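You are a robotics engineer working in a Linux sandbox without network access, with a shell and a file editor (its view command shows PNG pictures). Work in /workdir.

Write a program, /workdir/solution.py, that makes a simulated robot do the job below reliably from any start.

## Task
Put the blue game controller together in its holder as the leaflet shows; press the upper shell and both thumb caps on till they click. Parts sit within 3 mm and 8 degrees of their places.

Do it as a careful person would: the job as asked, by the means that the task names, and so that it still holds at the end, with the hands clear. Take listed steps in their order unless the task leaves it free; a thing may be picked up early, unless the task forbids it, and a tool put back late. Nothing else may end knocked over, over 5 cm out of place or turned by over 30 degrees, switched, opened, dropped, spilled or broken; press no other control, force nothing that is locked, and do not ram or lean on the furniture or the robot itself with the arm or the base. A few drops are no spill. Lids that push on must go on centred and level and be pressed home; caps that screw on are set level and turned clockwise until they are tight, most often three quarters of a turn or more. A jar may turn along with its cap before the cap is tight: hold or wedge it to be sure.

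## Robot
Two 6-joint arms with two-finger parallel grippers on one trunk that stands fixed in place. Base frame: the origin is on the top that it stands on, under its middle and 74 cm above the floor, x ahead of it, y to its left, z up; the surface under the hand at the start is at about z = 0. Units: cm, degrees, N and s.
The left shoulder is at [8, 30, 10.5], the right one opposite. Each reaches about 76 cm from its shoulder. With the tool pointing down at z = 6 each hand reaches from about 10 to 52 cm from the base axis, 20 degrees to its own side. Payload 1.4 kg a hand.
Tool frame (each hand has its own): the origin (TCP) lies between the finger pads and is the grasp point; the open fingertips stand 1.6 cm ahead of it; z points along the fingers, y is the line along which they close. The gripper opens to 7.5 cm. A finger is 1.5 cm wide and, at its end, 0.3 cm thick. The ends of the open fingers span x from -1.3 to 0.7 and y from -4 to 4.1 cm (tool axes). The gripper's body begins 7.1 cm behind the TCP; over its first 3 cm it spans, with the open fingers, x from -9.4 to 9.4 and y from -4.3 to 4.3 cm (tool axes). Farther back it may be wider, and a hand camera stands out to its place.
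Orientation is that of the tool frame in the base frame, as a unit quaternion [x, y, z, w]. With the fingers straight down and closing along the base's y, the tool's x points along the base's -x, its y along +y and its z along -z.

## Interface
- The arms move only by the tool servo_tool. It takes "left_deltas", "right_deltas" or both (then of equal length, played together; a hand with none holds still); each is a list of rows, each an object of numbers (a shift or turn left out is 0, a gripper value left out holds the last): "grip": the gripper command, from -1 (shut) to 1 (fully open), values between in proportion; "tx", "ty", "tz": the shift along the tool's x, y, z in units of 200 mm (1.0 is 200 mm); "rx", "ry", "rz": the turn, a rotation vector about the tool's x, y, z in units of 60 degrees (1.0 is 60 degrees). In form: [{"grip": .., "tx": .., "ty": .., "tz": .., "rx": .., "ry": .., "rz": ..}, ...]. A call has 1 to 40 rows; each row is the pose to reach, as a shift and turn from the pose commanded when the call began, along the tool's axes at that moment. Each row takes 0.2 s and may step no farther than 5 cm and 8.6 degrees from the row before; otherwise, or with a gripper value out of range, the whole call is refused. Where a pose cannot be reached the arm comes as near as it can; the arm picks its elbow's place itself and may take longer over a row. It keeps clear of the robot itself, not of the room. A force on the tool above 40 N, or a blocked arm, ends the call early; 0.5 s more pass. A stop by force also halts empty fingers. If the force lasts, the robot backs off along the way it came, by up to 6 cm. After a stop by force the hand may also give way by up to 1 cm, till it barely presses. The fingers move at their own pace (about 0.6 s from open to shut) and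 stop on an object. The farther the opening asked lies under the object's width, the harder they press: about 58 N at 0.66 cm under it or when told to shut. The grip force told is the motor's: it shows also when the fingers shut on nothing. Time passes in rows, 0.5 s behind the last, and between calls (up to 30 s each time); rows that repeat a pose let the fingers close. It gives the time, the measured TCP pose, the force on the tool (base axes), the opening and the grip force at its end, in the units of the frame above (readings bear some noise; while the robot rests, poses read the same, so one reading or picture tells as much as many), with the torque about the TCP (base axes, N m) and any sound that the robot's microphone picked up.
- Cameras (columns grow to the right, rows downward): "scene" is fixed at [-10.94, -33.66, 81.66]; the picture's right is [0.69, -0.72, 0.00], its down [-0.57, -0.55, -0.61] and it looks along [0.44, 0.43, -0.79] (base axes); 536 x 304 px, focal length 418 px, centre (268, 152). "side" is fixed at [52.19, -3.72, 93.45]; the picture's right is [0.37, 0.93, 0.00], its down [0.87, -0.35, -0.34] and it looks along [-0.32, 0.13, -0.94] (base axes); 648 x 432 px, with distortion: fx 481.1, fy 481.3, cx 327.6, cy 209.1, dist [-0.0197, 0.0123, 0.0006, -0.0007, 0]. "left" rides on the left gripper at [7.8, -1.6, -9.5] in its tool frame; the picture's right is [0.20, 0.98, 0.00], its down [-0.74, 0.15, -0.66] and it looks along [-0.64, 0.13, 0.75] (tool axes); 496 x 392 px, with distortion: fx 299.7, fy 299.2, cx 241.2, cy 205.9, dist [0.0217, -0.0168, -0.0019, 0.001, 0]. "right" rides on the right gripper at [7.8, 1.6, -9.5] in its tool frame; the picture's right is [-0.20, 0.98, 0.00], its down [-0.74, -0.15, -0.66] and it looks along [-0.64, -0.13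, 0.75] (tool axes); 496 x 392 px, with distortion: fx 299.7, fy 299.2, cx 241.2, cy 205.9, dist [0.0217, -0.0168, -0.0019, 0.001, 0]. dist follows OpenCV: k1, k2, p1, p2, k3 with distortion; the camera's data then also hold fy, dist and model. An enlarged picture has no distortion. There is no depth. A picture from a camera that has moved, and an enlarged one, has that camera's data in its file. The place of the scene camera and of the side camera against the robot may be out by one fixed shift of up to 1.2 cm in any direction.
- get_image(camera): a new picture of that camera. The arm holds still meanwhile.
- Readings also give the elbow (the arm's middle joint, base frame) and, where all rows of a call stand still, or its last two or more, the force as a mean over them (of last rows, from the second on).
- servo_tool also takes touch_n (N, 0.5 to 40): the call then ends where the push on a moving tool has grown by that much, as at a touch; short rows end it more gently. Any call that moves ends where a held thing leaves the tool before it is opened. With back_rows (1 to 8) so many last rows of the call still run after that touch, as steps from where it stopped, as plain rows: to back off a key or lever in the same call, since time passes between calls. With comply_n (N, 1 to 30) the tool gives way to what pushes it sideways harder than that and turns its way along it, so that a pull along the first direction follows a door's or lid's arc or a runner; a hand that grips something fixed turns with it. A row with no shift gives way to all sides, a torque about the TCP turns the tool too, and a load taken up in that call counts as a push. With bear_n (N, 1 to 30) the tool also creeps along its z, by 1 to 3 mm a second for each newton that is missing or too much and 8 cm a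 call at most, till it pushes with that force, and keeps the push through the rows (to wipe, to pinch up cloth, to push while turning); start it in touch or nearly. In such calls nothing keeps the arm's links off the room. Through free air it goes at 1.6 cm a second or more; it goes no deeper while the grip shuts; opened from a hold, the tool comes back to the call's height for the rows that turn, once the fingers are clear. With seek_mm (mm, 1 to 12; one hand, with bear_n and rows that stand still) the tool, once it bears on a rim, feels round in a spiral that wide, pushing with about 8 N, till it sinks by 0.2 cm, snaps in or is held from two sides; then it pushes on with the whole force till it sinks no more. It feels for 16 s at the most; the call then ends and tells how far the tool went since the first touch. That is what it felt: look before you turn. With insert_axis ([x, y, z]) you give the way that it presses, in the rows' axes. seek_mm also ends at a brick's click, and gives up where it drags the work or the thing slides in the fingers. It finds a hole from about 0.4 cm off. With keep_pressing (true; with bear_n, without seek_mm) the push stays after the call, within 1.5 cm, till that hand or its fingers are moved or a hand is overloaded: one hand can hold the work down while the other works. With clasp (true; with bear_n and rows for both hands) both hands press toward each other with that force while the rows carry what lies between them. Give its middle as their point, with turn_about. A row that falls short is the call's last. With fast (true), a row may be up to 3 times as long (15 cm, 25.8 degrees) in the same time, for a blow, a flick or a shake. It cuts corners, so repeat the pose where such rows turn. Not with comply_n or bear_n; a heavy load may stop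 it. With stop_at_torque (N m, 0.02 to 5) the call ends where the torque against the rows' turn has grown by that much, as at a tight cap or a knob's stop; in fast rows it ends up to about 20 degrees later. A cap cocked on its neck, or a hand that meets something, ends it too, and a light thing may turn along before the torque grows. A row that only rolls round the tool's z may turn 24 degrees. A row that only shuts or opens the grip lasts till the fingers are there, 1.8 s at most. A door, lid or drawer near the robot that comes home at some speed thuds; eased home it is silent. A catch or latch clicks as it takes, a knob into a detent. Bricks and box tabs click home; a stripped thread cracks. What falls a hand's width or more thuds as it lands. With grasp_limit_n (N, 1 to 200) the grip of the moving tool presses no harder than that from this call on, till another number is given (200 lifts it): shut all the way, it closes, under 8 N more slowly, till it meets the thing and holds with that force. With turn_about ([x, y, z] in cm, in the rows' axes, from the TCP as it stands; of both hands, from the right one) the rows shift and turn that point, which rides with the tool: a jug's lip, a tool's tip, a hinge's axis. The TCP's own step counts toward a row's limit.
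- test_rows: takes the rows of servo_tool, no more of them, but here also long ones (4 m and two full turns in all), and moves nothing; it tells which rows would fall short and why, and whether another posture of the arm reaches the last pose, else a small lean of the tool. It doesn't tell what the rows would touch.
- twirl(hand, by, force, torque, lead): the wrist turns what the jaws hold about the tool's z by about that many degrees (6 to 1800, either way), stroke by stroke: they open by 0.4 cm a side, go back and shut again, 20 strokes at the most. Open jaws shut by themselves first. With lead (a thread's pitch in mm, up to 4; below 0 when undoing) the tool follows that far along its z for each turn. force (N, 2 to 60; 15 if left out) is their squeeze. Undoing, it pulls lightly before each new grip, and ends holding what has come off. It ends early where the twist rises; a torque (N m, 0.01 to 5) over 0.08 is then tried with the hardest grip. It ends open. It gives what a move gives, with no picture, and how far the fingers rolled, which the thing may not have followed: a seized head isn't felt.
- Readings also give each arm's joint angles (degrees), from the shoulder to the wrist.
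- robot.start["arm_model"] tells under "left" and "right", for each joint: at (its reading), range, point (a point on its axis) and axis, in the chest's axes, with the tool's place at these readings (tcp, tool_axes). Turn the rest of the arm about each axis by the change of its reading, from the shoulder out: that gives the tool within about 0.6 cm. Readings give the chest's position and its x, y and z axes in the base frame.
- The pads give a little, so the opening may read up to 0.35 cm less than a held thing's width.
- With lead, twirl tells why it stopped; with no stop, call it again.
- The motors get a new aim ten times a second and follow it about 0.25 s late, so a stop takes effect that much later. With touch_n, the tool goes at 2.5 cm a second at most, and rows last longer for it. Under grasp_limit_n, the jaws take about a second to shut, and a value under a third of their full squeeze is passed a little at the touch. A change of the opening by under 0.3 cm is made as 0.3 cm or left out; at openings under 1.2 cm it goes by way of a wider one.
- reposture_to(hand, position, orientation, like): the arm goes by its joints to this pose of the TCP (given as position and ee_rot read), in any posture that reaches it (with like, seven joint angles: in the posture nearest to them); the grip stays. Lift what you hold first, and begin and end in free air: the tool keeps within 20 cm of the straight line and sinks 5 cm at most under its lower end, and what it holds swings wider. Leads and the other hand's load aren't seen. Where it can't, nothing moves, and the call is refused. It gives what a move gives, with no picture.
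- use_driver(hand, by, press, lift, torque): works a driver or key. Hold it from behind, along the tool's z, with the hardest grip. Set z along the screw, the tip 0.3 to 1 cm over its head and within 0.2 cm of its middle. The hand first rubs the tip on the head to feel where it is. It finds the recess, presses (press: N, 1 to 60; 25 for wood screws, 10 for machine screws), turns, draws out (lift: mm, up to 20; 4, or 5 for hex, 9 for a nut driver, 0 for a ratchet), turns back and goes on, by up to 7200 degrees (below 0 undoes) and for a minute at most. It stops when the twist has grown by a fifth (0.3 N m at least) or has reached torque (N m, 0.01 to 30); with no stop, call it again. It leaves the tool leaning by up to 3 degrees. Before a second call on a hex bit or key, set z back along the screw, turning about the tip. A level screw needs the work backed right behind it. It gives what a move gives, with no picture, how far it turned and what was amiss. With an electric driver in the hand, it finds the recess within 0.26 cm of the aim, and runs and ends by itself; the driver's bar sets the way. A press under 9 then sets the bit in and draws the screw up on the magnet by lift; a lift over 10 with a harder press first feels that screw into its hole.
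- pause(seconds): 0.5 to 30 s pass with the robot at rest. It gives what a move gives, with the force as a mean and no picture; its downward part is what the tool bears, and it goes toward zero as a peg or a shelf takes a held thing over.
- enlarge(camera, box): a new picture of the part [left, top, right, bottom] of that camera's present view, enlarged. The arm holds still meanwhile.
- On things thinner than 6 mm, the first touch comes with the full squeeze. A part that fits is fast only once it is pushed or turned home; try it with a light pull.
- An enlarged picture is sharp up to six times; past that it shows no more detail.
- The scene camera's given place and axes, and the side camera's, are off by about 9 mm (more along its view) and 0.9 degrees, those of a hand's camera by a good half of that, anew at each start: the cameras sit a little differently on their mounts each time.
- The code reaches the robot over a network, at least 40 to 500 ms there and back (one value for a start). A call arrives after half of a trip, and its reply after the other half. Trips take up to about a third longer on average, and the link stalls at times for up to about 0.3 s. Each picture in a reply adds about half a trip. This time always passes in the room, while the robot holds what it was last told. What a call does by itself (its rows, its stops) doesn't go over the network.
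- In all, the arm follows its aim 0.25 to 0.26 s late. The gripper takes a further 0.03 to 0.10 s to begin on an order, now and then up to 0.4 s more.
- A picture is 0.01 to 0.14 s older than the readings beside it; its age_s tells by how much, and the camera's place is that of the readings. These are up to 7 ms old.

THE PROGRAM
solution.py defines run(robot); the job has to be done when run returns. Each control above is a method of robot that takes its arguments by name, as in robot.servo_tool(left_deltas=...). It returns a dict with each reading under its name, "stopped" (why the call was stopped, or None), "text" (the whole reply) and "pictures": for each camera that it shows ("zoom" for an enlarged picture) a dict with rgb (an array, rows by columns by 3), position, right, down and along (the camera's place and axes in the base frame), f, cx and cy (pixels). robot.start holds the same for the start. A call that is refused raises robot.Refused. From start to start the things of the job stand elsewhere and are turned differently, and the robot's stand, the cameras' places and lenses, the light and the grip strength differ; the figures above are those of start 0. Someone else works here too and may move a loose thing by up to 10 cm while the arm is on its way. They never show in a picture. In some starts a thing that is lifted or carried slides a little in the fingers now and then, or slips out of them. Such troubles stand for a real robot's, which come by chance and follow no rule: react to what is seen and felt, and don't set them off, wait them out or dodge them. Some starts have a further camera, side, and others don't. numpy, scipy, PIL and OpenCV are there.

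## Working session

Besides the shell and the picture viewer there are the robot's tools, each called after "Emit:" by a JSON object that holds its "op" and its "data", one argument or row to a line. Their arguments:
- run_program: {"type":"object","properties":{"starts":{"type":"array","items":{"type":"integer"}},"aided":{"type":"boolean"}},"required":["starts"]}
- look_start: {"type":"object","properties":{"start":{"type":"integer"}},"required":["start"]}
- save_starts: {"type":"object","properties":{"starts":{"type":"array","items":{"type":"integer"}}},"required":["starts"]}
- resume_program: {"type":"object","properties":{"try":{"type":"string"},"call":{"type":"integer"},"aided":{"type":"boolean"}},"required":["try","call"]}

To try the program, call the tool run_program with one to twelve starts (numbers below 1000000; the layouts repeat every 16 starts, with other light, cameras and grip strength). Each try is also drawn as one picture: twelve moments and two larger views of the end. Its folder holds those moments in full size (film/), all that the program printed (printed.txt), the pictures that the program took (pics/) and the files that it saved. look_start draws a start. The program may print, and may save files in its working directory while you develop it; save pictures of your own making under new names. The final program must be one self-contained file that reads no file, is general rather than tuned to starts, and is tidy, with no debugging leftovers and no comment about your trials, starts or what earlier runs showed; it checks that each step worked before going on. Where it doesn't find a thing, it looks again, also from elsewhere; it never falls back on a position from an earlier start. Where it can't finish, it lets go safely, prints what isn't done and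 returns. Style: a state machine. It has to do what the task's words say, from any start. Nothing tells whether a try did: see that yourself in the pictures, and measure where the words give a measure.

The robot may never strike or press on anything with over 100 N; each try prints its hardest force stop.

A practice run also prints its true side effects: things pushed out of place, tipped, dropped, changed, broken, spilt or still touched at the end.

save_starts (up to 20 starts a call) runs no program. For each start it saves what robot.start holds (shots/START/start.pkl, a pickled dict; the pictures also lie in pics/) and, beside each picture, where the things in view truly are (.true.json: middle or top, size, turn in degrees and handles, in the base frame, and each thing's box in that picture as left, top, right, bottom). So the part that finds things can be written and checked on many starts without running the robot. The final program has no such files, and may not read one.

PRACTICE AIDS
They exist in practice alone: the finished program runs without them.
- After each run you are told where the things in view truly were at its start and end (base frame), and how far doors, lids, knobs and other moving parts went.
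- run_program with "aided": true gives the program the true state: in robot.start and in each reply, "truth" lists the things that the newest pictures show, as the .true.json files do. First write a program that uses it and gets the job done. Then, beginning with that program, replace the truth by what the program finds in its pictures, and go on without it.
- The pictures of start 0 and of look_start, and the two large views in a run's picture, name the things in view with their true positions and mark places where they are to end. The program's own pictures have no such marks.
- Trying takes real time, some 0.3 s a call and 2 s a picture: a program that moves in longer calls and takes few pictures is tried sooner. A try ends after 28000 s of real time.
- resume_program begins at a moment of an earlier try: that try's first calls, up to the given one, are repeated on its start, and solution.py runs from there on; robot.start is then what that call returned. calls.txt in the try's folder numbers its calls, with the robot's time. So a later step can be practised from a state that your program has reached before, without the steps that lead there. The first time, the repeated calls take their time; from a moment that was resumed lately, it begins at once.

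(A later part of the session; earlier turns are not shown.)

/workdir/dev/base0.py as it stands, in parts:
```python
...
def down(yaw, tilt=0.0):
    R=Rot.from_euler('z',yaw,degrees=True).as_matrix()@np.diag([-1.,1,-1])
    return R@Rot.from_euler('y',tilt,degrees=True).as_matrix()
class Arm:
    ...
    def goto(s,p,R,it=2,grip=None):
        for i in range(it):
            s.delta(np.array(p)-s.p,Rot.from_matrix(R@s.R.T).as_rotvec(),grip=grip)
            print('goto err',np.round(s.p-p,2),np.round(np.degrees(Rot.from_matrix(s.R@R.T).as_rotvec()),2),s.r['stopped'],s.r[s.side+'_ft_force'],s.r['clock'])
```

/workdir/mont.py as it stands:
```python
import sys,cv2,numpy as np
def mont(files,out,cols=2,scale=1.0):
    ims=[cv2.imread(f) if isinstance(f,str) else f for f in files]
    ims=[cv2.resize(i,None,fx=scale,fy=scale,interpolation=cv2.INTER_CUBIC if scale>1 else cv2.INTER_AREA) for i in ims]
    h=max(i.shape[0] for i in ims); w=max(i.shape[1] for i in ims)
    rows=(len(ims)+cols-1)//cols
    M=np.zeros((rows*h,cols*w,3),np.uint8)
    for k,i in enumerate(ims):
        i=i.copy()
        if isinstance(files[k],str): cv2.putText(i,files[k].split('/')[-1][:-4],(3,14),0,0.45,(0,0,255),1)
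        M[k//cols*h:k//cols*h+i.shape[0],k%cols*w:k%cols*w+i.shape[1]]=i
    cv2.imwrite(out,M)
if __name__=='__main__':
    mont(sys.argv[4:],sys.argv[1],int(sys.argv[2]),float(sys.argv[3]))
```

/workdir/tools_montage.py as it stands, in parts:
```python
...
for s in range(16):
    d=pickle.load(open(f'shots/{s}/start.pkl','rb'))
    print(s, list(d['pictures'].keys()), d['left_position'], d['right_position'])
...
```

```bash
cd /workdir; head -c 7000 runs/003_start0/printed.txt | cut -c1-900; ls runs/003_start0/pics; python3 mont.py /tmp/m.png 3 1.0 $(ls runs/003_start0/pics/*.png | tail -3)
```

```text
0.5043735504150391 clock: 1.0
left_position: [39.36, 29.76, 14.65]
left_ee_rot: [0.0, 1.0, -0.002, -0.014]
left_ft_force: [4.4, 0.0, 1.8]
left_ft_torque: [-0.01, 0.07, 0.01]
left_width: 7.5
left_grip_force: 0.0
left_joint angles: [0.3, 26.0, 0.0, 67.9, 87.8, 89.8, 0.3]
left_elbow: [19.6, 29.88, 34.18]
left hand out of reach, approached as far as the arm can: row 2 (row 2: joint 4 at its end (1 is at the shoulder); short by 1.8 cm and 0.0 degrees)
right_position: [39.79, -29.68, 12.03]
right_ee_rot: [-0.001, 1.0, 0.002, -0.016]
right_ft_force: [0.0, -0.3, 1.2]
right_ft_torque: [0.02, -0.01, 0.0]
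right_width: 7.5
right_grip_force: 0.0
right_joint angles: [0.4, 26.5, 0.0, 73.3, 82.1, 89.8, 0.3]
right_elbow: [19.81, -29.9, 34.1]
left joints allow a turn about the tool's z of: [120.0, -120.0]
chest position: [0.01, -0.0, 10.49]
chest axes: [[1.0, 0.0, 0.0], [0.0, 1.0, 0.0], [0.0, 0.0, 1.0]] dict_keys(['stopped', 'text', 'clock', 'left_position', 'left_ee_rot', 'left_ft_force', 'left_ft_torque', 'left_width', 'left_grip_force', 'left_joint angles', 'left_elbow', 'left hand out of reach, approached as far as the arm can', 'right_position', 'right_ee_rot', 'right_ft_force', 'right_ft_torque', 'right_width', 'right_grip_force', 'right_joint angles', 'right_elbow', "left joints allow a turn about the tool's z of", 'chest position', 'chest axes', 'truth', 'pictures']) dict_keys([])
[{'name': 'red rumble motor', 'centre': [34.8, 17.3, 1.2], 'size': [2.0, 2.0, 2.3], 'yaw': -2.0, 'tilt': 0, 'foot_top_z': [0.0, 2.3]}, {'name': 'yellow rumble motor', 'centre': [11.7, 13.7, 1.2], 'size': [2.0, 2.0, 2.3], 'yaw': -55.0, 'tilt': 0, 'foot_top_z': [0.0, 2.3]}, {'name': 'battery pack', 'centre': [35.9, 5.2, 0.6], 'size': [4.8, 3.0, 1.1], 'yaw': -165.0, 'tilt': 0, 'foot_top_z': [0.0, 1.1]}, {'name': 'controller board', 'centre': [26.3, 35.8, 1.1], 'size': [12.4, 4.4, 2.1], 'yaw': -5.0, 'tilt': 0, 'foot_top_z': [0.0, 2.1]}, {'name': 'cross key', 'centre': [44.2, -16.1, 0.9], 'size': [2.5, 2.5, 1.7], 'yaw': -142.0, 'tilt': 0, 'foot_top_z': [0.0, 1.7]}, {'name': 'orange key row', 'centre': [17.3, 4.2, 0.9], 'size': [5.0, 0.9, 1.7], 'yaw': 3.0, 'tilt': 0, 'foot_top_z': [0.0, 1.7]}, {'name': 'upper controller shell', 'centre': [23.8, -11.8, 1.0], 'size': [15.9, 9.1, 1.9], 'yaw': -80
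0.42783093452453613 taken dict_keys(['stopped', 'text', 'taken', 'truth', 'pictures'])
{'position': array([31.84, 28.16, 24.53]), 'right': array([-0.2022,  0.9793,  0.0026]), 'down': array([0.7571, 0.1546, 0.6348]), 'along': array([ 0.6213,  0.1303, -0.7727]), 'f': 299.7, 'cx': 241.2, 'cy': 205.9, 'fy': 299.2, 'dist': array([ 0.0217, -0.0168, -0.0019,  0.001 ,  0.    ]), 'model': 'radial', 'age_s': 0.05, 'rgb': (392, 496, 3)}
[{'name': 'red rumble motor', 'centre': [34.8, 17.3, 1.2], 'size': [2.0, 2.0, 2.3], 'yaw': -2.0, 'tilt': 0, 'foot_top_z': [0.0, 2.3]}, {'name': 'yellow rumble motor', 'centre': [11.7, 13.7, 1.2], 'size': [2.0, 2.0, 2.3], 'yaw': -55.0, 'tilt': 0, 'foot_top_z': [0.0, 2.3]}, {'name': 'battery pack', 'centre': [35.9, 5.2, 0.6], 'size': [4.8, 3.0, 1.1], 'yaw': -165.0, 'tilt': 0, 'foot_top_z': [0.0, 1.1]}, {'name': 'controller board', 'centre': [26.3, 35.8, 1.1], 'size': [12.4, 4.4, 2.1], 'yaw': -5.0, 'tilt': 0, 'foot_top_z': [0.0, 2.1]}, {'name': 'cross key', 'centre': [44.2, -16.1, 0.9], 'size': [2.5, 2.5, 1.7], 'yaw': -142.0, 'tilt': 0, 'foot_top_z': [0.0, 1.7]}, {'name': 'orange key row', 'centre': [17.3, 4.2, 0.9], 'size': [5.0, 0.9, 1.7], 'yaw': 3.0, 'tilt': 0, 'foot_top_z': [0.0, 1.7]}, {'name': 'upper controller shell', 'centre': [23.8, -11.8, 1.0], 'size': [15.9, 9.1, 1.9], 'yaw': -80
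goto err [-0.13 -0.1   0.03] [-0.23  0.46 -0.34] None [2.8, -1.5, 2.3] 3.2
goto err [ 0.01  0.   -0.01] [ 0.11 -0.23  0.34] None [-0.6, 0.8, -0.3] 4.0
goto err [ 0.02  0.05 -0.01] [ 0.11 -0.23  0.  ] None [-3.2, 2.0, -1.9] 4.8
goto err [-0.04 -0.04  0.  ] [ 0.11 -0.23 -0.11] None [-0.8, 0.5, -1.9] 5.6
0.6972253322601318
1.3739585876464844 1.56 times; it has an f, cx and cy of its own
{'position': array([20.12, 10.34, 23.61]), 'right': array([-2.008e-01,  9.796e-01,  7.000e-04]), 'down': array([0.7362, 0.1504, 0.6599]), 'along': array([ 0.6463,  0.133 , -0.7514]), 'f': 466.5, 'cx': 234.7, 'cy': 241.1, 'age_s': 0.027, 'rgb': (388, 496, 3)}
{'stopped': None, 'text': 'left hand would fall short: row 1 (row 1: joint 4 at its end (1 is at the shoulder); short by 29.8 cm and 0.0 degrees; no clear posture reaches the last pose from here)', 'left hand would fall short': 'row 1 (row 1: joint 4 at its end (1 is at the shoulder); shor
000_left.json
000_left.png
000_right.json
000_right.png
000_scene.json
000_scene.png
000_side.json
000_side.png
002_left.json
002_left.png
008_left.json
008_left.png
009_zoom.json
009_zoom.png
```

View /tmp/m.png

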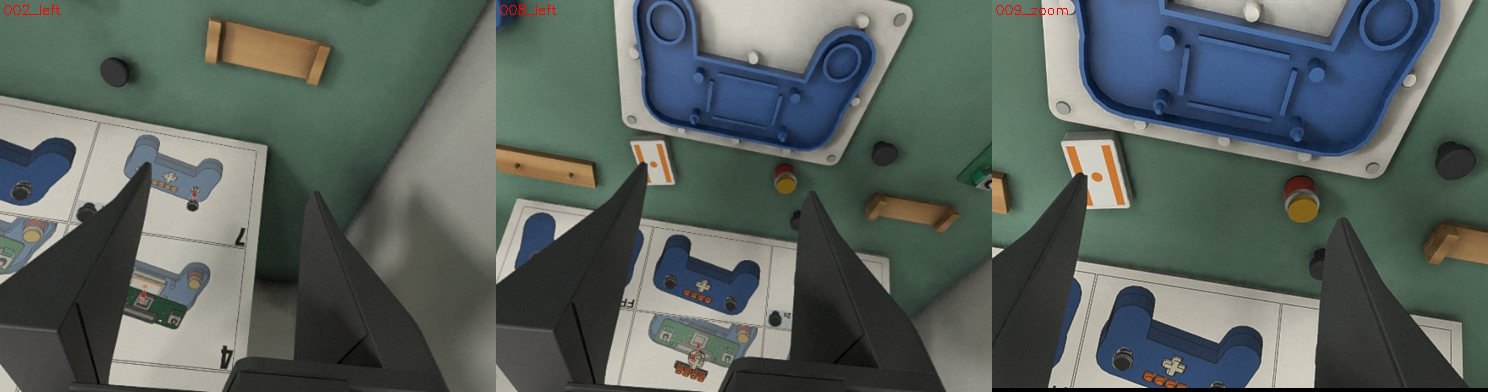

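```bash
cd /workdir; cat >> dev/base0.py <<'E'
class Kin:
    def __init__(s,robot,side):
        m=robot.start['arm_model'][side]; c=np.array(robot.start['chest position'])
        s.idx=[0,1,3,4,5,6]
        s.at=np.array(m['at'])[s.idx]; s.rng=np.array(m['range'])[s.idx]
        s.pt=np.array(m['point'])[s.idx]+c; s.ax=np.array(m['axis'])[s.idx]; s.ax/=np.linalg.norm(s.ax,axis=1)[:,None]
        s.tcp=np.array(m['tcp'])+c; s.R0=Rot.from_matrix(np.array(m['tool_axes']).T).as_matrix()
    def fk(s,q):
        R=np.eye(3); t=np.zeros(3); P=[];A=[]
        for i in range(6):
            P.append(R@s.pt[i]+t); A.append(R@s.ax[i])
            Ri=cv2.Rodrigues(s.ax[i]*np.radians(q[i]-s.at[i]))[0]
            t=R@(s.pt[i]-Ri@s.pt[i])+t; R=R@Ri
        return R@s.tcp+t,R@s.R0,np.array(P),np.array(A)
    def ik(s,p,R,q=None,m=2):
        q=np.array([0,25,76,80,90,0.]) if q is None else np.array(q,float)
        for it in range(40):
            pp,RR,P,A=s.fk(q)
            e=np.r_[p-pp,20*cv2.Rodrigues(R@RR.T)[0].ravel()]
            if np.linalg.norm(e)<0.02: break
            J=np.vstack([np.cross(A,pp-P).T,20*A.T])
            dq=np.degrees(np.linalg.solve(J.T@J+1*np.eye(6),J.T@e))
            dq*=min(1,25/np.abs(dq).max())
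            q=np.clip(q+dq,s.rng[:,0]+m,s.rng[:,1]-m)
        return q,np.linalg.norm(e)
def zoom_at(robot,arm,X,size,pic):
    d=np.array(X)-pic['position']; z=d@pic['along']
    u=pic['cx']+pic['f']*(d@pic['right'])/z; v=pic['cy']+pic['f']*(d@pic['down'])/z
    h=max(33,pic['f']*size/z/2); w=h*496/392
    u=np.clip(u,w,496-w); v=np.clip(v,h,392-h)
    return robot.enlarge(camera=arm.side,box=[float(max(0,u-w)),float(max(0,v-h)),float(min(496,u+w)),float(min(392,v+h))])
E
cat dev/base0.py > solution.py; cat >> solution.py <<'E'
def run(robot):
    T={}
    for t in robot.start['truth']: T.setdefault(t['name'],t)
    log=[]
    L=Arm(robot,'left'); Rr=Arm(robot,'right')
    L.k=Kin(robot,'left'); Rr.k=Kin(robot,'right')
    def shoot(a,name,X,size,yaw,tilt,h):
        R=down(yaw,tilt)
        cam=np.array([7.8,-1.6 if a.side=='left' else 1.6,-9.5])
        # target on a ray a little above the fingertips in the picture
        ray=np.array([-0.40,0.09 if a.side=='left' else -0.09,0.91])
        p=np.array(X)-R@(cam+ray*h)
        q,e=a.k.ik(p,R)
        if e>0.3 or p[2]<5.5: print('skip',name,yaw,tilt,np.round(p,1),round(e,1)); return
        if np.linalg.norm(a.p-p)>6 or True:
            mid=a.p.copy(); mid[2]=max(mid[2],10); 
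            if mid[2]>a.p[2]+1: a.goto(mid,a.R,1)
            top=p.copy(); top[2]=max(p[2],10); a.goto(top,R,1)
        a.goto(p,R,1)
        r=robot.get_image(camera=a.side); pic=r['pictures'][a.side]
        z=zoom_at(robot,a,X,size,pic)['pictures']['zoom']
        log.append(dict(name=name,side=a.side,yaw=yaw,tilt=tilt,pic=pic,zoom=z,read={k:v for k,v in a.r.items() if k not in('pictures','text')}))
        print('shot',name,yaw,tilt,len(log)-1)
    for name,size,h in [('lower controller shell',17,22),('controller board',13,20),('thumb cap',5,18),('red rumble motor',5,18),('battery pack',7,18),('orange key row',7,18),('yellow rumble motor',5,18)]:
        X=T[name]['centre']
        az=np.degrees(np.arctan2(X[1]-30,X[0]-6))
        for yaw,tilt in [(az,0),(az,-22),(az+70,0),(az-70,0),(az,25)]:
            if X[0]>33 and tilt!=0 : continue
            shoot(L,name,X,size,yaw,tilt,h+(3 if tilt>0 else 0))
    L.goto([25,30,12],down(0),1)
    for name,size,h in [('upper controller shell',17,22),('cross key',5,18)]:
        X=T[name]['centre']
        az=np.degrees(np.arctan2(X[1]+30,X[0]-6))
        for yaw,tilt in [(az,0),(az,-22),(az+60,0),(az-60,0),(az,25)]:
            if X[0]>33 and (tilt!=0 or yaw!=az): continue
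            shoot(Rr,name,X,size,yaw,tilt,h+(3 if tilt>0 else 0))
    pickle.dump(log,open('log.pkl','wb'))
E
```

```text
(no output)
```

Emit:
{"op": "run_program", "data": {
  "starts": [0],
  "aided": true
}}

```text
start 0: the program ran to its end; ended at 136 s after 137 calls; force stops 0; side effects: gp leaflet is still touched; picture: runs/004_start0/film.png
truly, at the start (base frame, cm): red rumble motor middle [34.8, 17.3, 1.2], turned -2.0 degrees; yellow rumble motor middle [11.7, 13.7, 1.2], turned -55.0 degrees; battery pack middle [35.9, 5.2, 0.6], turned -165.0 degrees; controller board middle [26.3, 35.8, 1.1], turned -5.0 degrees; cross key middle [44.2, -16.1, 0.9], turned -142.0 degrees; orange key row middle [17.3, 4.2, 0.9], turned 3.0 degrees; upper controller shell middle [23.8, -11.8, 1.0], turned -80.0 degrees; thumb cap middle [39.9, 20.4, 0.9], turned -136.0 degrees; thumb cap middle [30.4, 24.6, 0.9], turned -95.0 degrees; small board rest middle [36.5, 31.0, 0.7], turned -90.0 degrees; keypad board middle [37.0, -35.0, 2.4], turned -90.0 degrees; key switch middle [22.8, -30.5, 0.8], turned -90.0 degrees; key switch middle [23.2, -25.5, 0.8], turned -90.0 degrees; key switch middle [23.2, -35.5, 0.8], turned -90.0 degrees; leaflet middle [53.6, 12.0, 13.3], turned -90.0 degrees; lower controller shell middle [26.8, 12.0, 1.7], turned -90.0 degrees
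truly, at the end (base frame, cm): red rumble motor middle [34.8, 17.3, 1.2], turned -2.0 degrees; yellow rumble motor middle [11.7, 13.7, 1.2], turned -55.0 degrees; battery pack middle [35.9, 5.2, 0.6], turned -165.0 degrees; controller board middle [26.3, 35.8, 1.1], turned -5.0 degrees; cross key middle [44.2, -16.1, 0.9], turned -142.0 degrees; orange key row middle [17.3, 4.2, 0.9], turned 3.0 degrees; upper controller shell middle [23.8, -11.8, 1.0], turned -80.0 degrees; thumb cap middle [39.9, 20.4, 0.9], turned -136.0 degrees; thumb cap middle [30.4, 24.6, 0.9], turned -95.0 degrees; thumb cap rest middle [39.0, -5.0, 0.7], turned -90.0 degrees; small board rest middle [36.5, 31.0, 0.7], turned -90.0 degrees; lower controller shell middle [26.8, 12.0, 1.7], turned -90.0 degrees; keypad board middle [37.0, -35.0, 2.4], turned -90.0 degrees; key switch middle [23.2, -25.5, 0.8], turned -90.0 degrees; key switch middle [22.8, -30.5, 0.8], turned -90.0 degrees; leaflet middle [53.9, 12.1, 13.3], turned -89.0 degrees
err [-0.08 -0.25  0.08] [-0.37  0.27 -0.31] None [-0.7, 1.8, -2.3] 98.0
goto err [-0.05  0.13  0.04] [0.   0.   0.01] None [-0.4, -2.2, 1.2] 98.8
shot yellow rumble motor -70.72561264336568 0 21
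goto err [ 0.04  0.06 -0.29] [0.16 0.03 0.09] None [-1.3, -2.0, 0.1] 99.8
goto err [ 0.33 -0.76  0.02] [7.95 3.12 0.02] stopped in row 4 (left hand): the arm was blocked (upper arm on something outside); the commanded pose is now the measured one [0.4, 0.0, -1.0] 101.2
goto err [ 0.29 -0.58  0.87] [8.21 3.52 0.13] None [5.4, -13.0, 2.8] 101.9
shot yellow rumble motor -70.72561264336568 -22 22
goto err [ 0.06  0.08 -1.44] [ 0.67 -0.04  0.09] stopped in row 1 (left hand): the arm was blocked (upper arm on something outside); the commanded pose is now the measured one [0.1, -1.0, 0.6] 103.0
goto err [-0.15  0.05 -0.01] [-0.69  0.   -0.42] None [-0.7, 2.0, -2.1] 105.7
goto err [ 0.04 -0.12  0.14] [0.   0.   0.04] None [1.1, -3.3, 2.5] 106.5
shot yellow rumble motor -0.7256126433656789 0 23
goto err [-0.1   0.1  -0.16] [0.12 0.11 0.11] None [0.3, 0.1, -1.7] 107.4
goto err [ 0.18 -0.2   0.13] [-0.39 -0.26  0.24] None [1.2, -2.1, 0.7] 112.2
goto err [0.02 0.21 0.03] [0.43 0.15 0.13] None [-0.9, -1.0, -0.6] 113.0
shot yellow rumble motor -140.72561264336568 0 24
skip yellow rumble motor -70.72561264336568 25 [12.6 10.3 10.2] 1.5
goto err [-0.16 -0.16 -0.09] [ 0.11  0.   -0.34] None [-2.1, -0.6, -0.9] 118.0
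goto err [ 0.06  0.02 -0.03] [0.06 0.15 0.01] None [-0.3, -0.4, -1.0] 120.3
goto err [ 0.05 -0.02 -0.02] [-0.26  0.02  0.16] None [0.7, 0.4, 0.6] 121.1
shot upper controller shell 45.63659357596349 0 25
goto err [-0.1  -0.02 -0.06] [ 0.21 -0.17 -0.08] None [-0.5, -0.4, 1.0] 122.7
goto err [-0.09 -0.04 -0.14] [-0.06  0.23 -0.21] None [-1.3, -0.9, -2.7] 123.5
shot upper controller shell 45.63659357596349 -22 26
goto err [-0.06 -0.03  0.24] [ 0.34 -0.12 -0.11] None [0.6, -2.5, -3.0] 126.2
goto err [0.04 0.1  0.07] [-0.25  0.05  0.21] None [-0.4, -1.0, -1.1] 127.0
shot upper controller shell 105.63659357596349 0 27
goto err [ 0.09  0.11 -0.16] [-0.24 -0.09  0.7 ] None [-0.9, -0.1, -0.6] 131.4
goto err [0.04 0.02 0.01] [-0.26 -0.2  -0.34] None [0.3, 1.4, 0.0] 132.1
shot upper controller shell -14.363406424036512 0 28
skip upper controller shell 45.63659357596349 25 [25.9 -8.8 13.9] 27.2
goto err [-0.24 -0.2  -0.02] [ 0.23  0.04 -0.18] None [-7.8, -2.7, -2.7] 134.5
goto err [-0.08  0.03  0.58] [0.77 0.25 0.17] None [-4.0, -2.0, 1.8] 135.3
shot cross key 19.99514850985068 0 29
```

```bash
cd /workdir; ls runs/004_start0; grep -E "^shot|stopped" runs/004_start0/printed.txt | cut -c1-150; cat > dev/view.py <<'E'
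import sys,pickle,cv2
sys.path.insert(0,'/workdir')
from mont import mont
log=pickle.load(open(sys.argv[1],'rb'))
idx=[int(a) for a in sys.argv[5:]]
ims=[]
for i in idx:
    im=log[i][sys.argv[2]]['rgb'][...,::-1].copy(); cv2.putText(im,str(i),(3,14),0,0.5,(0,0,255),1); ims.append(im)
mont(ims,'/tmp/m.png',int(sys.argv[3]),float(sys.argv[4]))
E
python3 dev/view.py runs/004_start0/log.pkl zoom 3 1.15 0 1 2 3 4 5 6 7 8
```

```text
calls.txt
film
film.png
log.pkl
pics
printed.txt
solution.py
shot lower controller shell -40.87240829748828 0 0
shot lower controller shell -40.87240829748828 -22 1
shot lower controller shell 29.127591702511722 0 2
shot lower controller shell -110.87240829748828 0 3
shot controller board 15.945395900922849 0 4
shot controller board 15.945395900922849 -22 5
shot controller board 85.94539590092285 0 6
goto err [-1.82 -2.54  1.54] [  1.3    5.34 124.41] stopped in row 4 (left hand): the arm was blocked (forearm on something outside); the commanded po
shot controller board -54.05460409907715 0 7
shot thumb cap -15.811370930138452 0 8
shot thumb cap 54.18862906986155 0 9
shot thumb cap -85.81137093013845 0 10
shot red rumble motor -23.796146856244377 0 11
shot red rumble motor 46.20385314375562 0 12
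shot red rumble motor -93.79614685624438 0 13
shot battery pack -39.67337935035771 0 14
shot battery pack 30.326620649642287 0 15
shot battery pack -109.67337935035772 0 16
shot orange key row -66.34732656844632 0 17
shot orange key row -66.34732656844632 -22 18
shot orange key row 3.65267343155368 0 19
shot orange key row -136.3473265684463 0 20
shot yellow rumble motor -70.72561264336568 0 21
goto err [ 0.33 -0.76  0.02] [7.95 3.12 0.02] stopped in row 4 (left hand): the arm was blocked (upper arm on something outside); the commanded pose i
shot yellow rumble motor -70.72561264336568 -22 22
goto err [ 0.06  0.08 -1.44] [ 0.67 -0.04  0.09] stopped in row 1 (left hand): the arm was blocked (upper arm on something outside); the commanded pos
shot yellow rumble motor -0.7256126433656789 0 23
shot yellow rumble motor -140.72561264336568 0 24
shot upper controller shell 45.63659357596349 0 25
shot upper controller shell 45.63659357596349 -22 26
shot upper controller shell 105.63659357596349 0 27
shot upper controller shell -14.363406424036512 0 28
shot cross key 19.99514850985068 0 29
```

View /tmp/m.png

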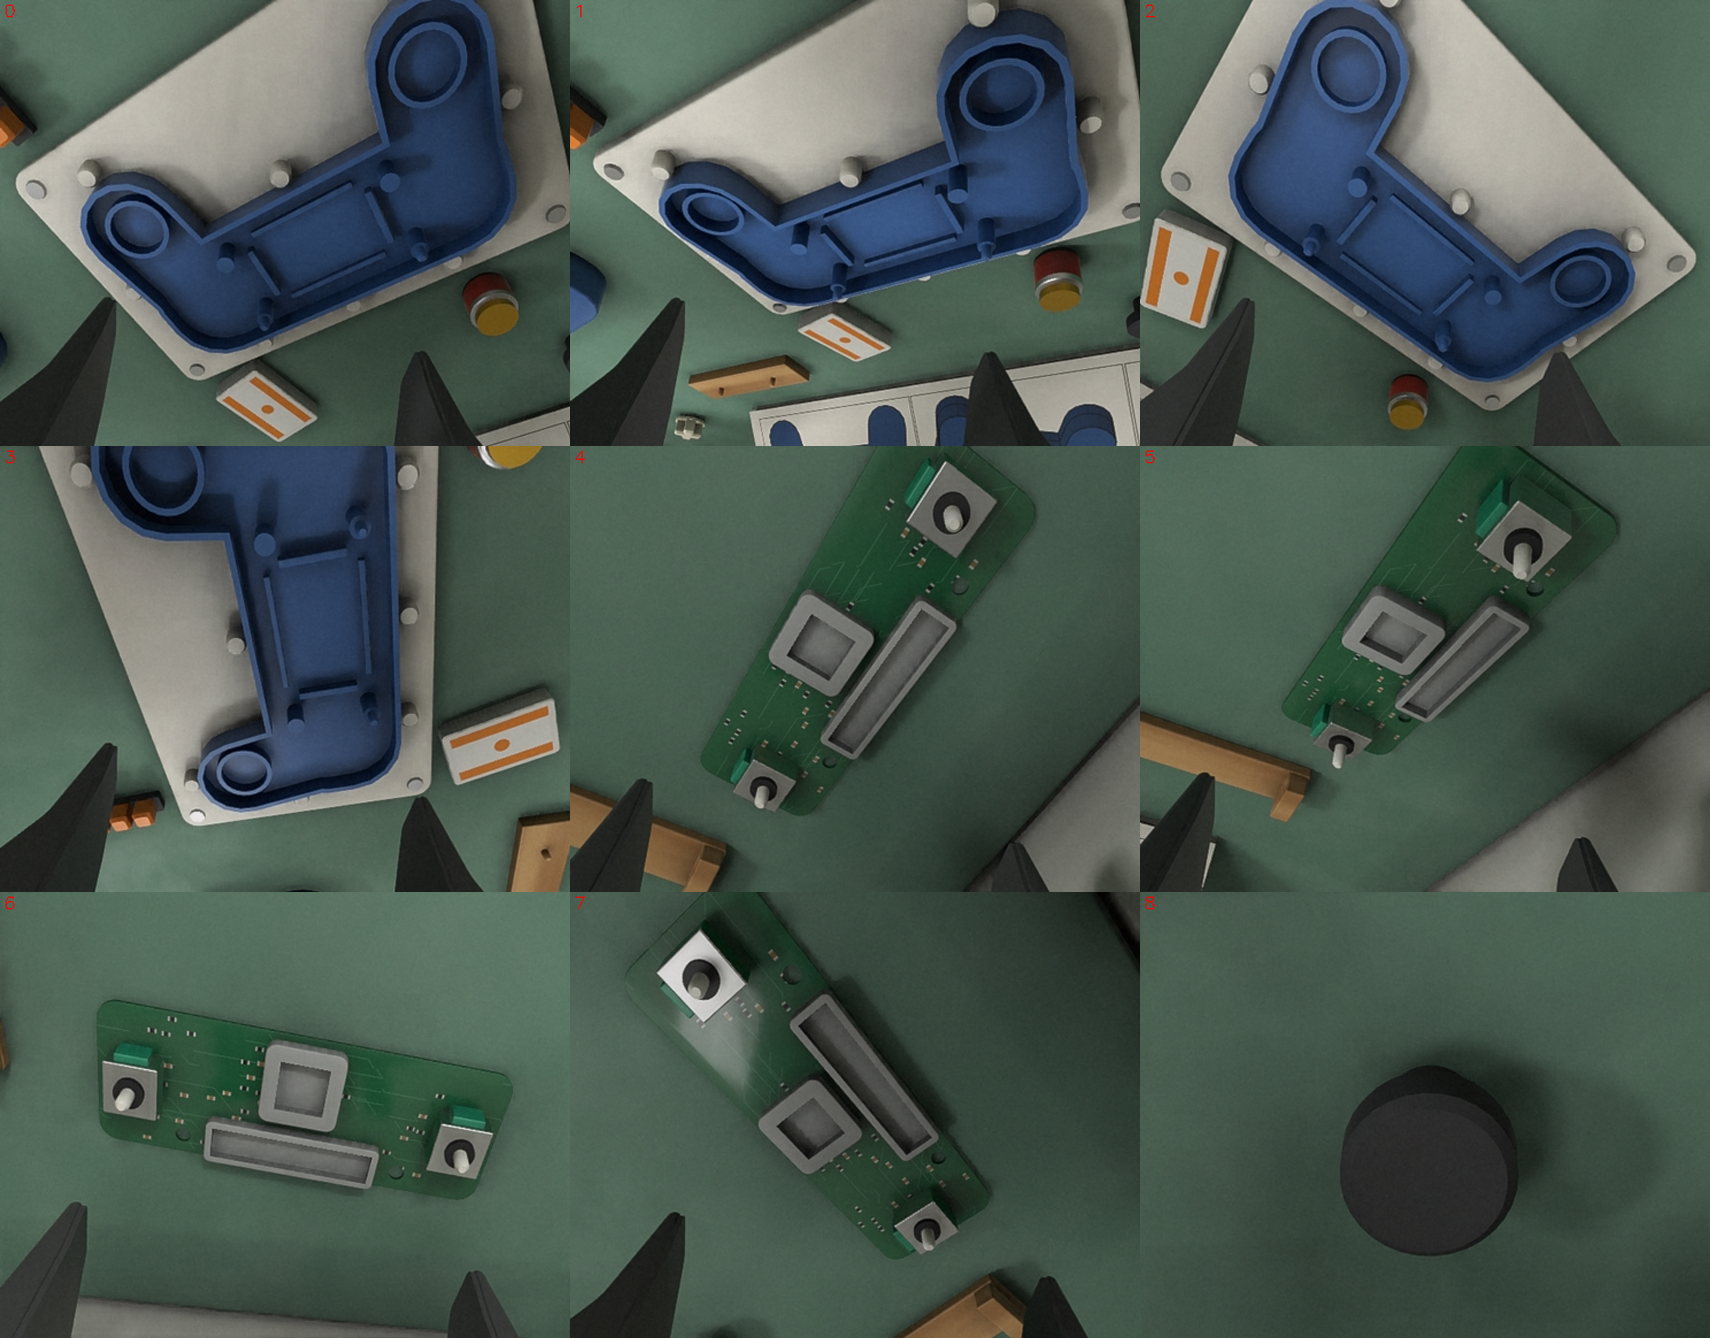

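```bash
cd /workdir; python3 dev/view.py runs/004_start0/log.pkl zoom 4 0.9 9 11 12 14 15 17 18 19 22 23 29 25 26 27 28 10
```

```text
(no output)
```

View /tmp/m.png

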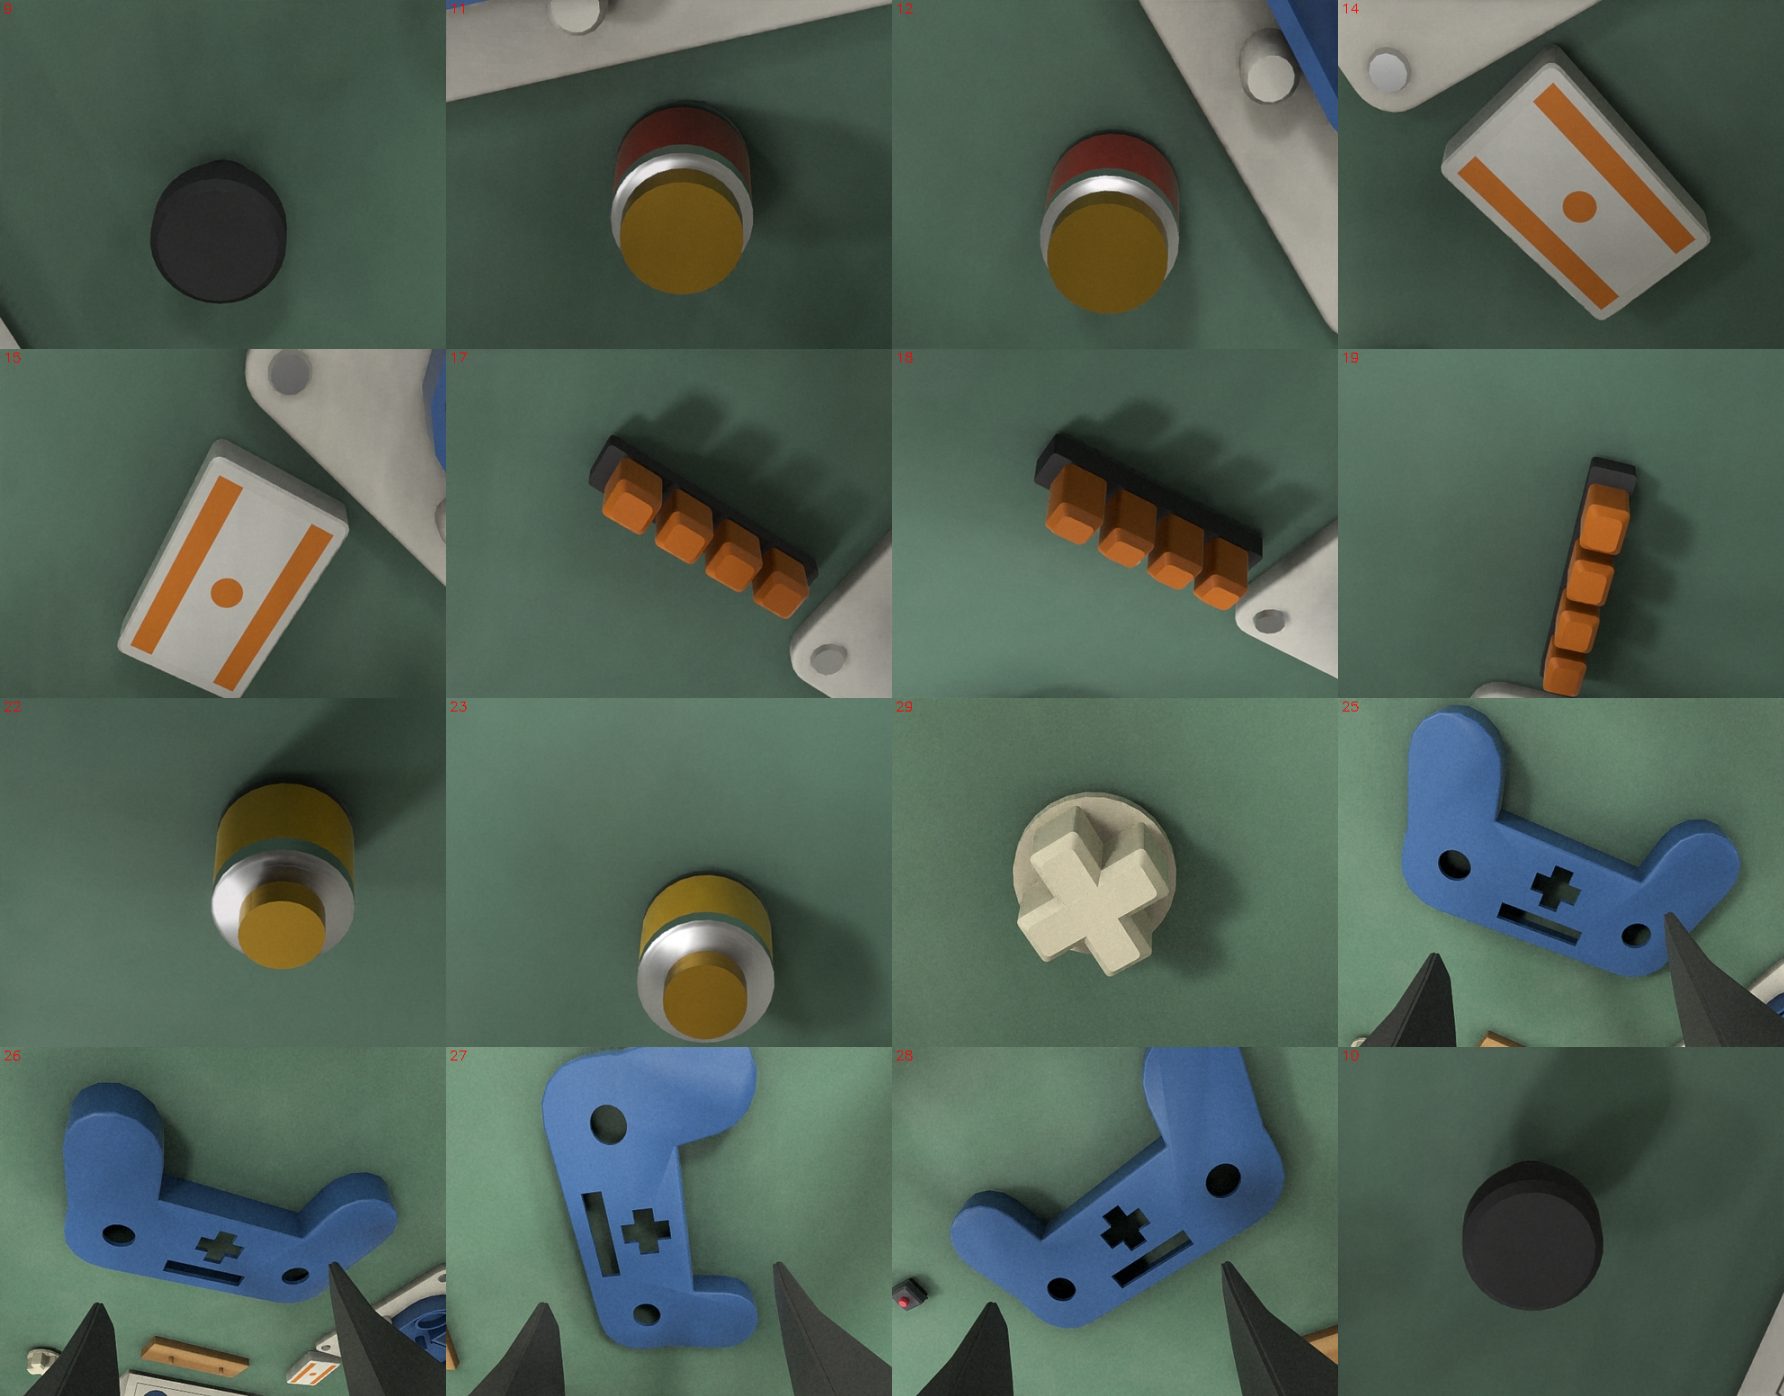

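View /workdir/runs/004_start0/film.png

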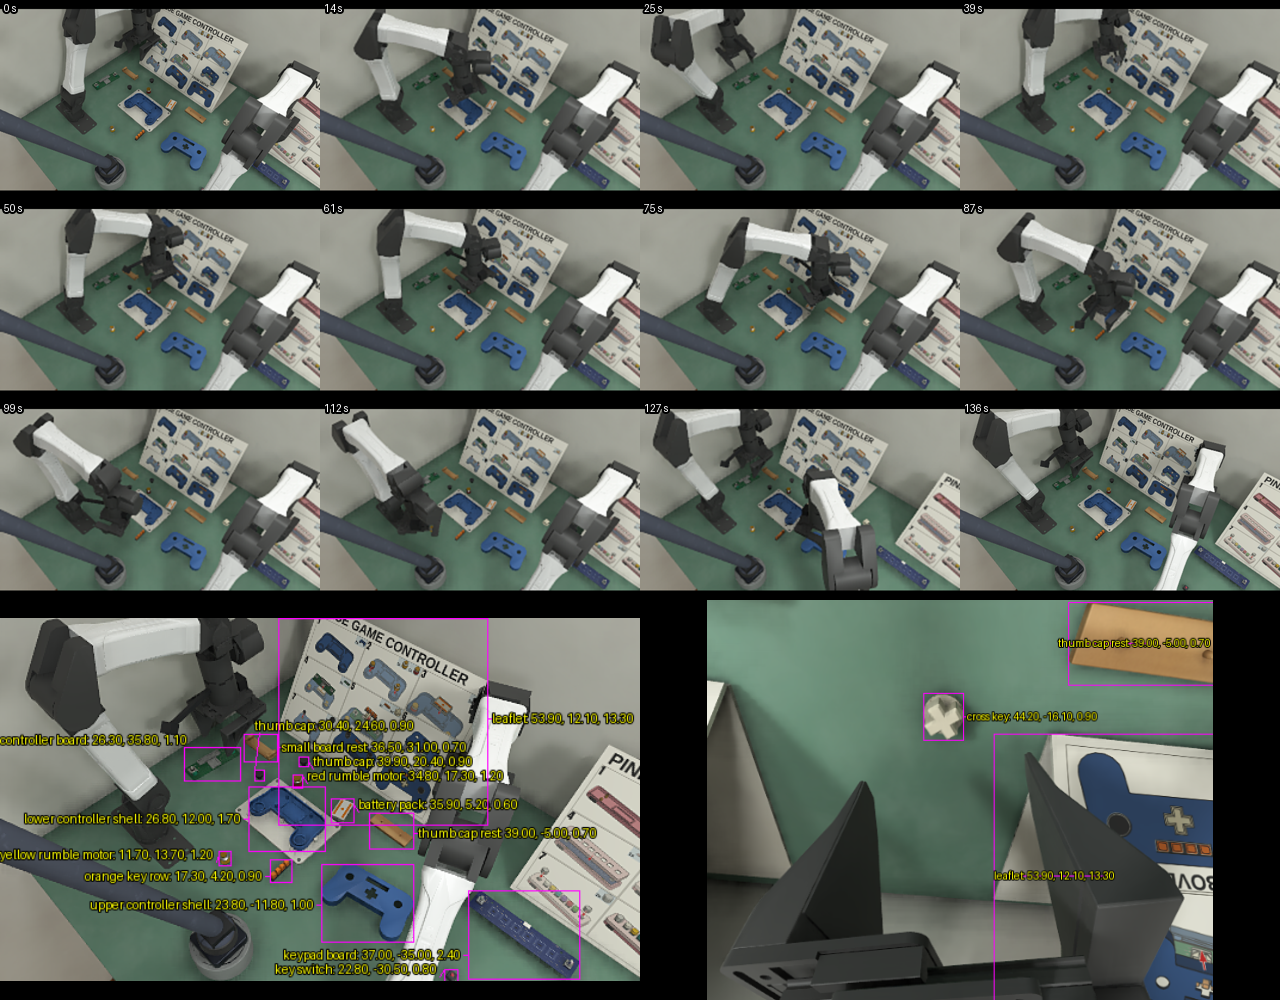

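```bash
cd /workdir
cat > dev/rect.py <<'E'
import numpy as np, cv2, json
def load(f):
    c=json.load(open(f[:-4]+'.json')); c={k:(np.array(v) if isinstance(v,list) else v) for k,v in c.items()}
    c['rgb']=cv2.imread(f)[...,::-1].copy(); return c
def rect(pic,centre,yaw,z,w,h,ppc=80,grid=True):
    c,s=np.cos(np.radians(yaw)),np.sin(np.radians(yaw))
    xs=(np.arange(int(w*ppc))-w*ppc/2)/ppc; ys=-(np.arange(int(h*ppc))-h*ppc/2)/ppc
    X,Y=np.meshgrid(xs,ys)
    P=np.stack([centre[0]+c*X-s*Y,centre[1]+s*X+c*Y,X*0+z],-1)-pic['position']
    d=P@pic['along']; u=pic['cx']+pic['f']*(P@pic['right'])/d; v=pic['cy']+pic['f']*(P@pic['down'])/d
    im=cv2.remap(pic['rgb'],u.astype('f'),v.astype('f'),cv2.INTER_CUBIC)[...,::-1].copy()
    if grid:
        o=im.copy()
        for x in range(-int(w/2),int(w/2)+1):
            px=int(x*ppc+w*ppc/2); cv2.line(o,(px,0),(px,im.shape[0]),(0,255,255),1); cv2.putText(im,str(x),(px+2,12),0,0.45,(0,0,255),1)
        for y in range(-int(h/2),int(h/2)+1):
            py=int(-y*ppc+h*ppc/2); cv2.line(o,(0,py),(im.shape[1],py),(0,255,255),1); cv2.putText(im,str(y),(2,py-2),0,0.45,(0,0,255),1)
        im=cv2.addWeighted(im,0.7,o,0.3,0)
    return im
E
python3 -c "
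import sys; sys.path.insert(0,'dev')
from rect import *
p=load('runs/002_start0/pics/007_zoom.png')
cv2.imwrite('/tmp/m.png',rect(p,(26.8,12),-90,2.1,22,17,70))
"
```

```text
(no output)
```

View /tmp/m.png

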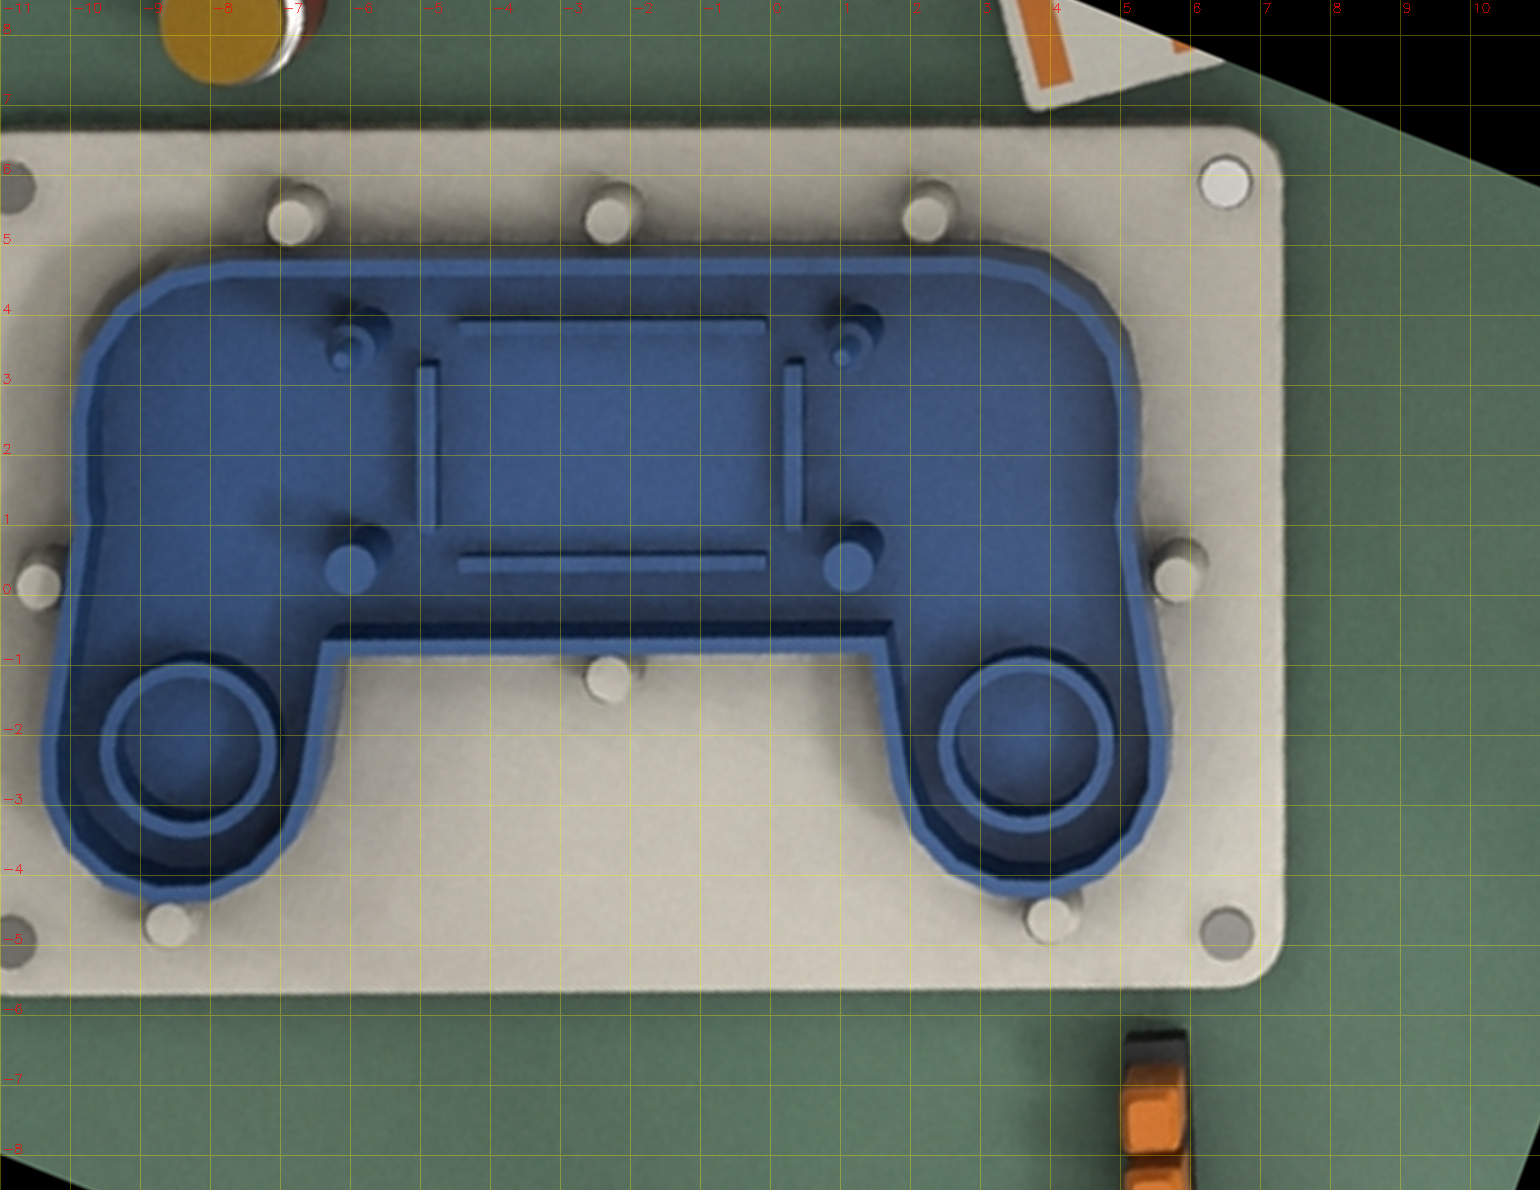

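```bash
cd /workdir; python3 - <<'E'
import sys,pickle,json,glob; sys.path.insert(0,'dev')
from rect import *
from mont import mont
H={0:(26.8,12),1:(36.8,22),2:(31.8,12),3:(36.8,22),4:(36.8,12),5:(36.8,12),6:(36.8,12),7:(36.8,12),8:(31.8,12),9:(36.8,17),10:(36.8,12),11:(36.8,42),12:(36.8,12),13:(36.8,22),14:(36.8,17),15:(36.8,12)}
ims=[]
for s in range(16):
    d=pickle.load(open(f'shots/{s}/start.pkl','rb'))
    im=rect(d['pictures']['scene'],H[s],-90,0,110,90,4,False)
    for x in range(-50,51,10): cv2.line(im,(220+x*4,0),(220+x*4,360),(0,255,255) if x else (0,0,255),1)
    for y in range(-40,41,10): cv2.line(im,(0,180+y*4),(440,180+y*4),(0,255,255) if y else (0,0,255),1)
    im=cv2.addWeighted(im,0.4,rect(d['pictures']['scene'],H[s],-90,0,110,90,4,False),0.6,0)
    cv2.putText(im,str(s),(5,20),0,0.7,(0,0,255),2)
    ims.append(im)
mont(ims,'/tmp/m.png',4,1)
E
```

```text
(no output)
```

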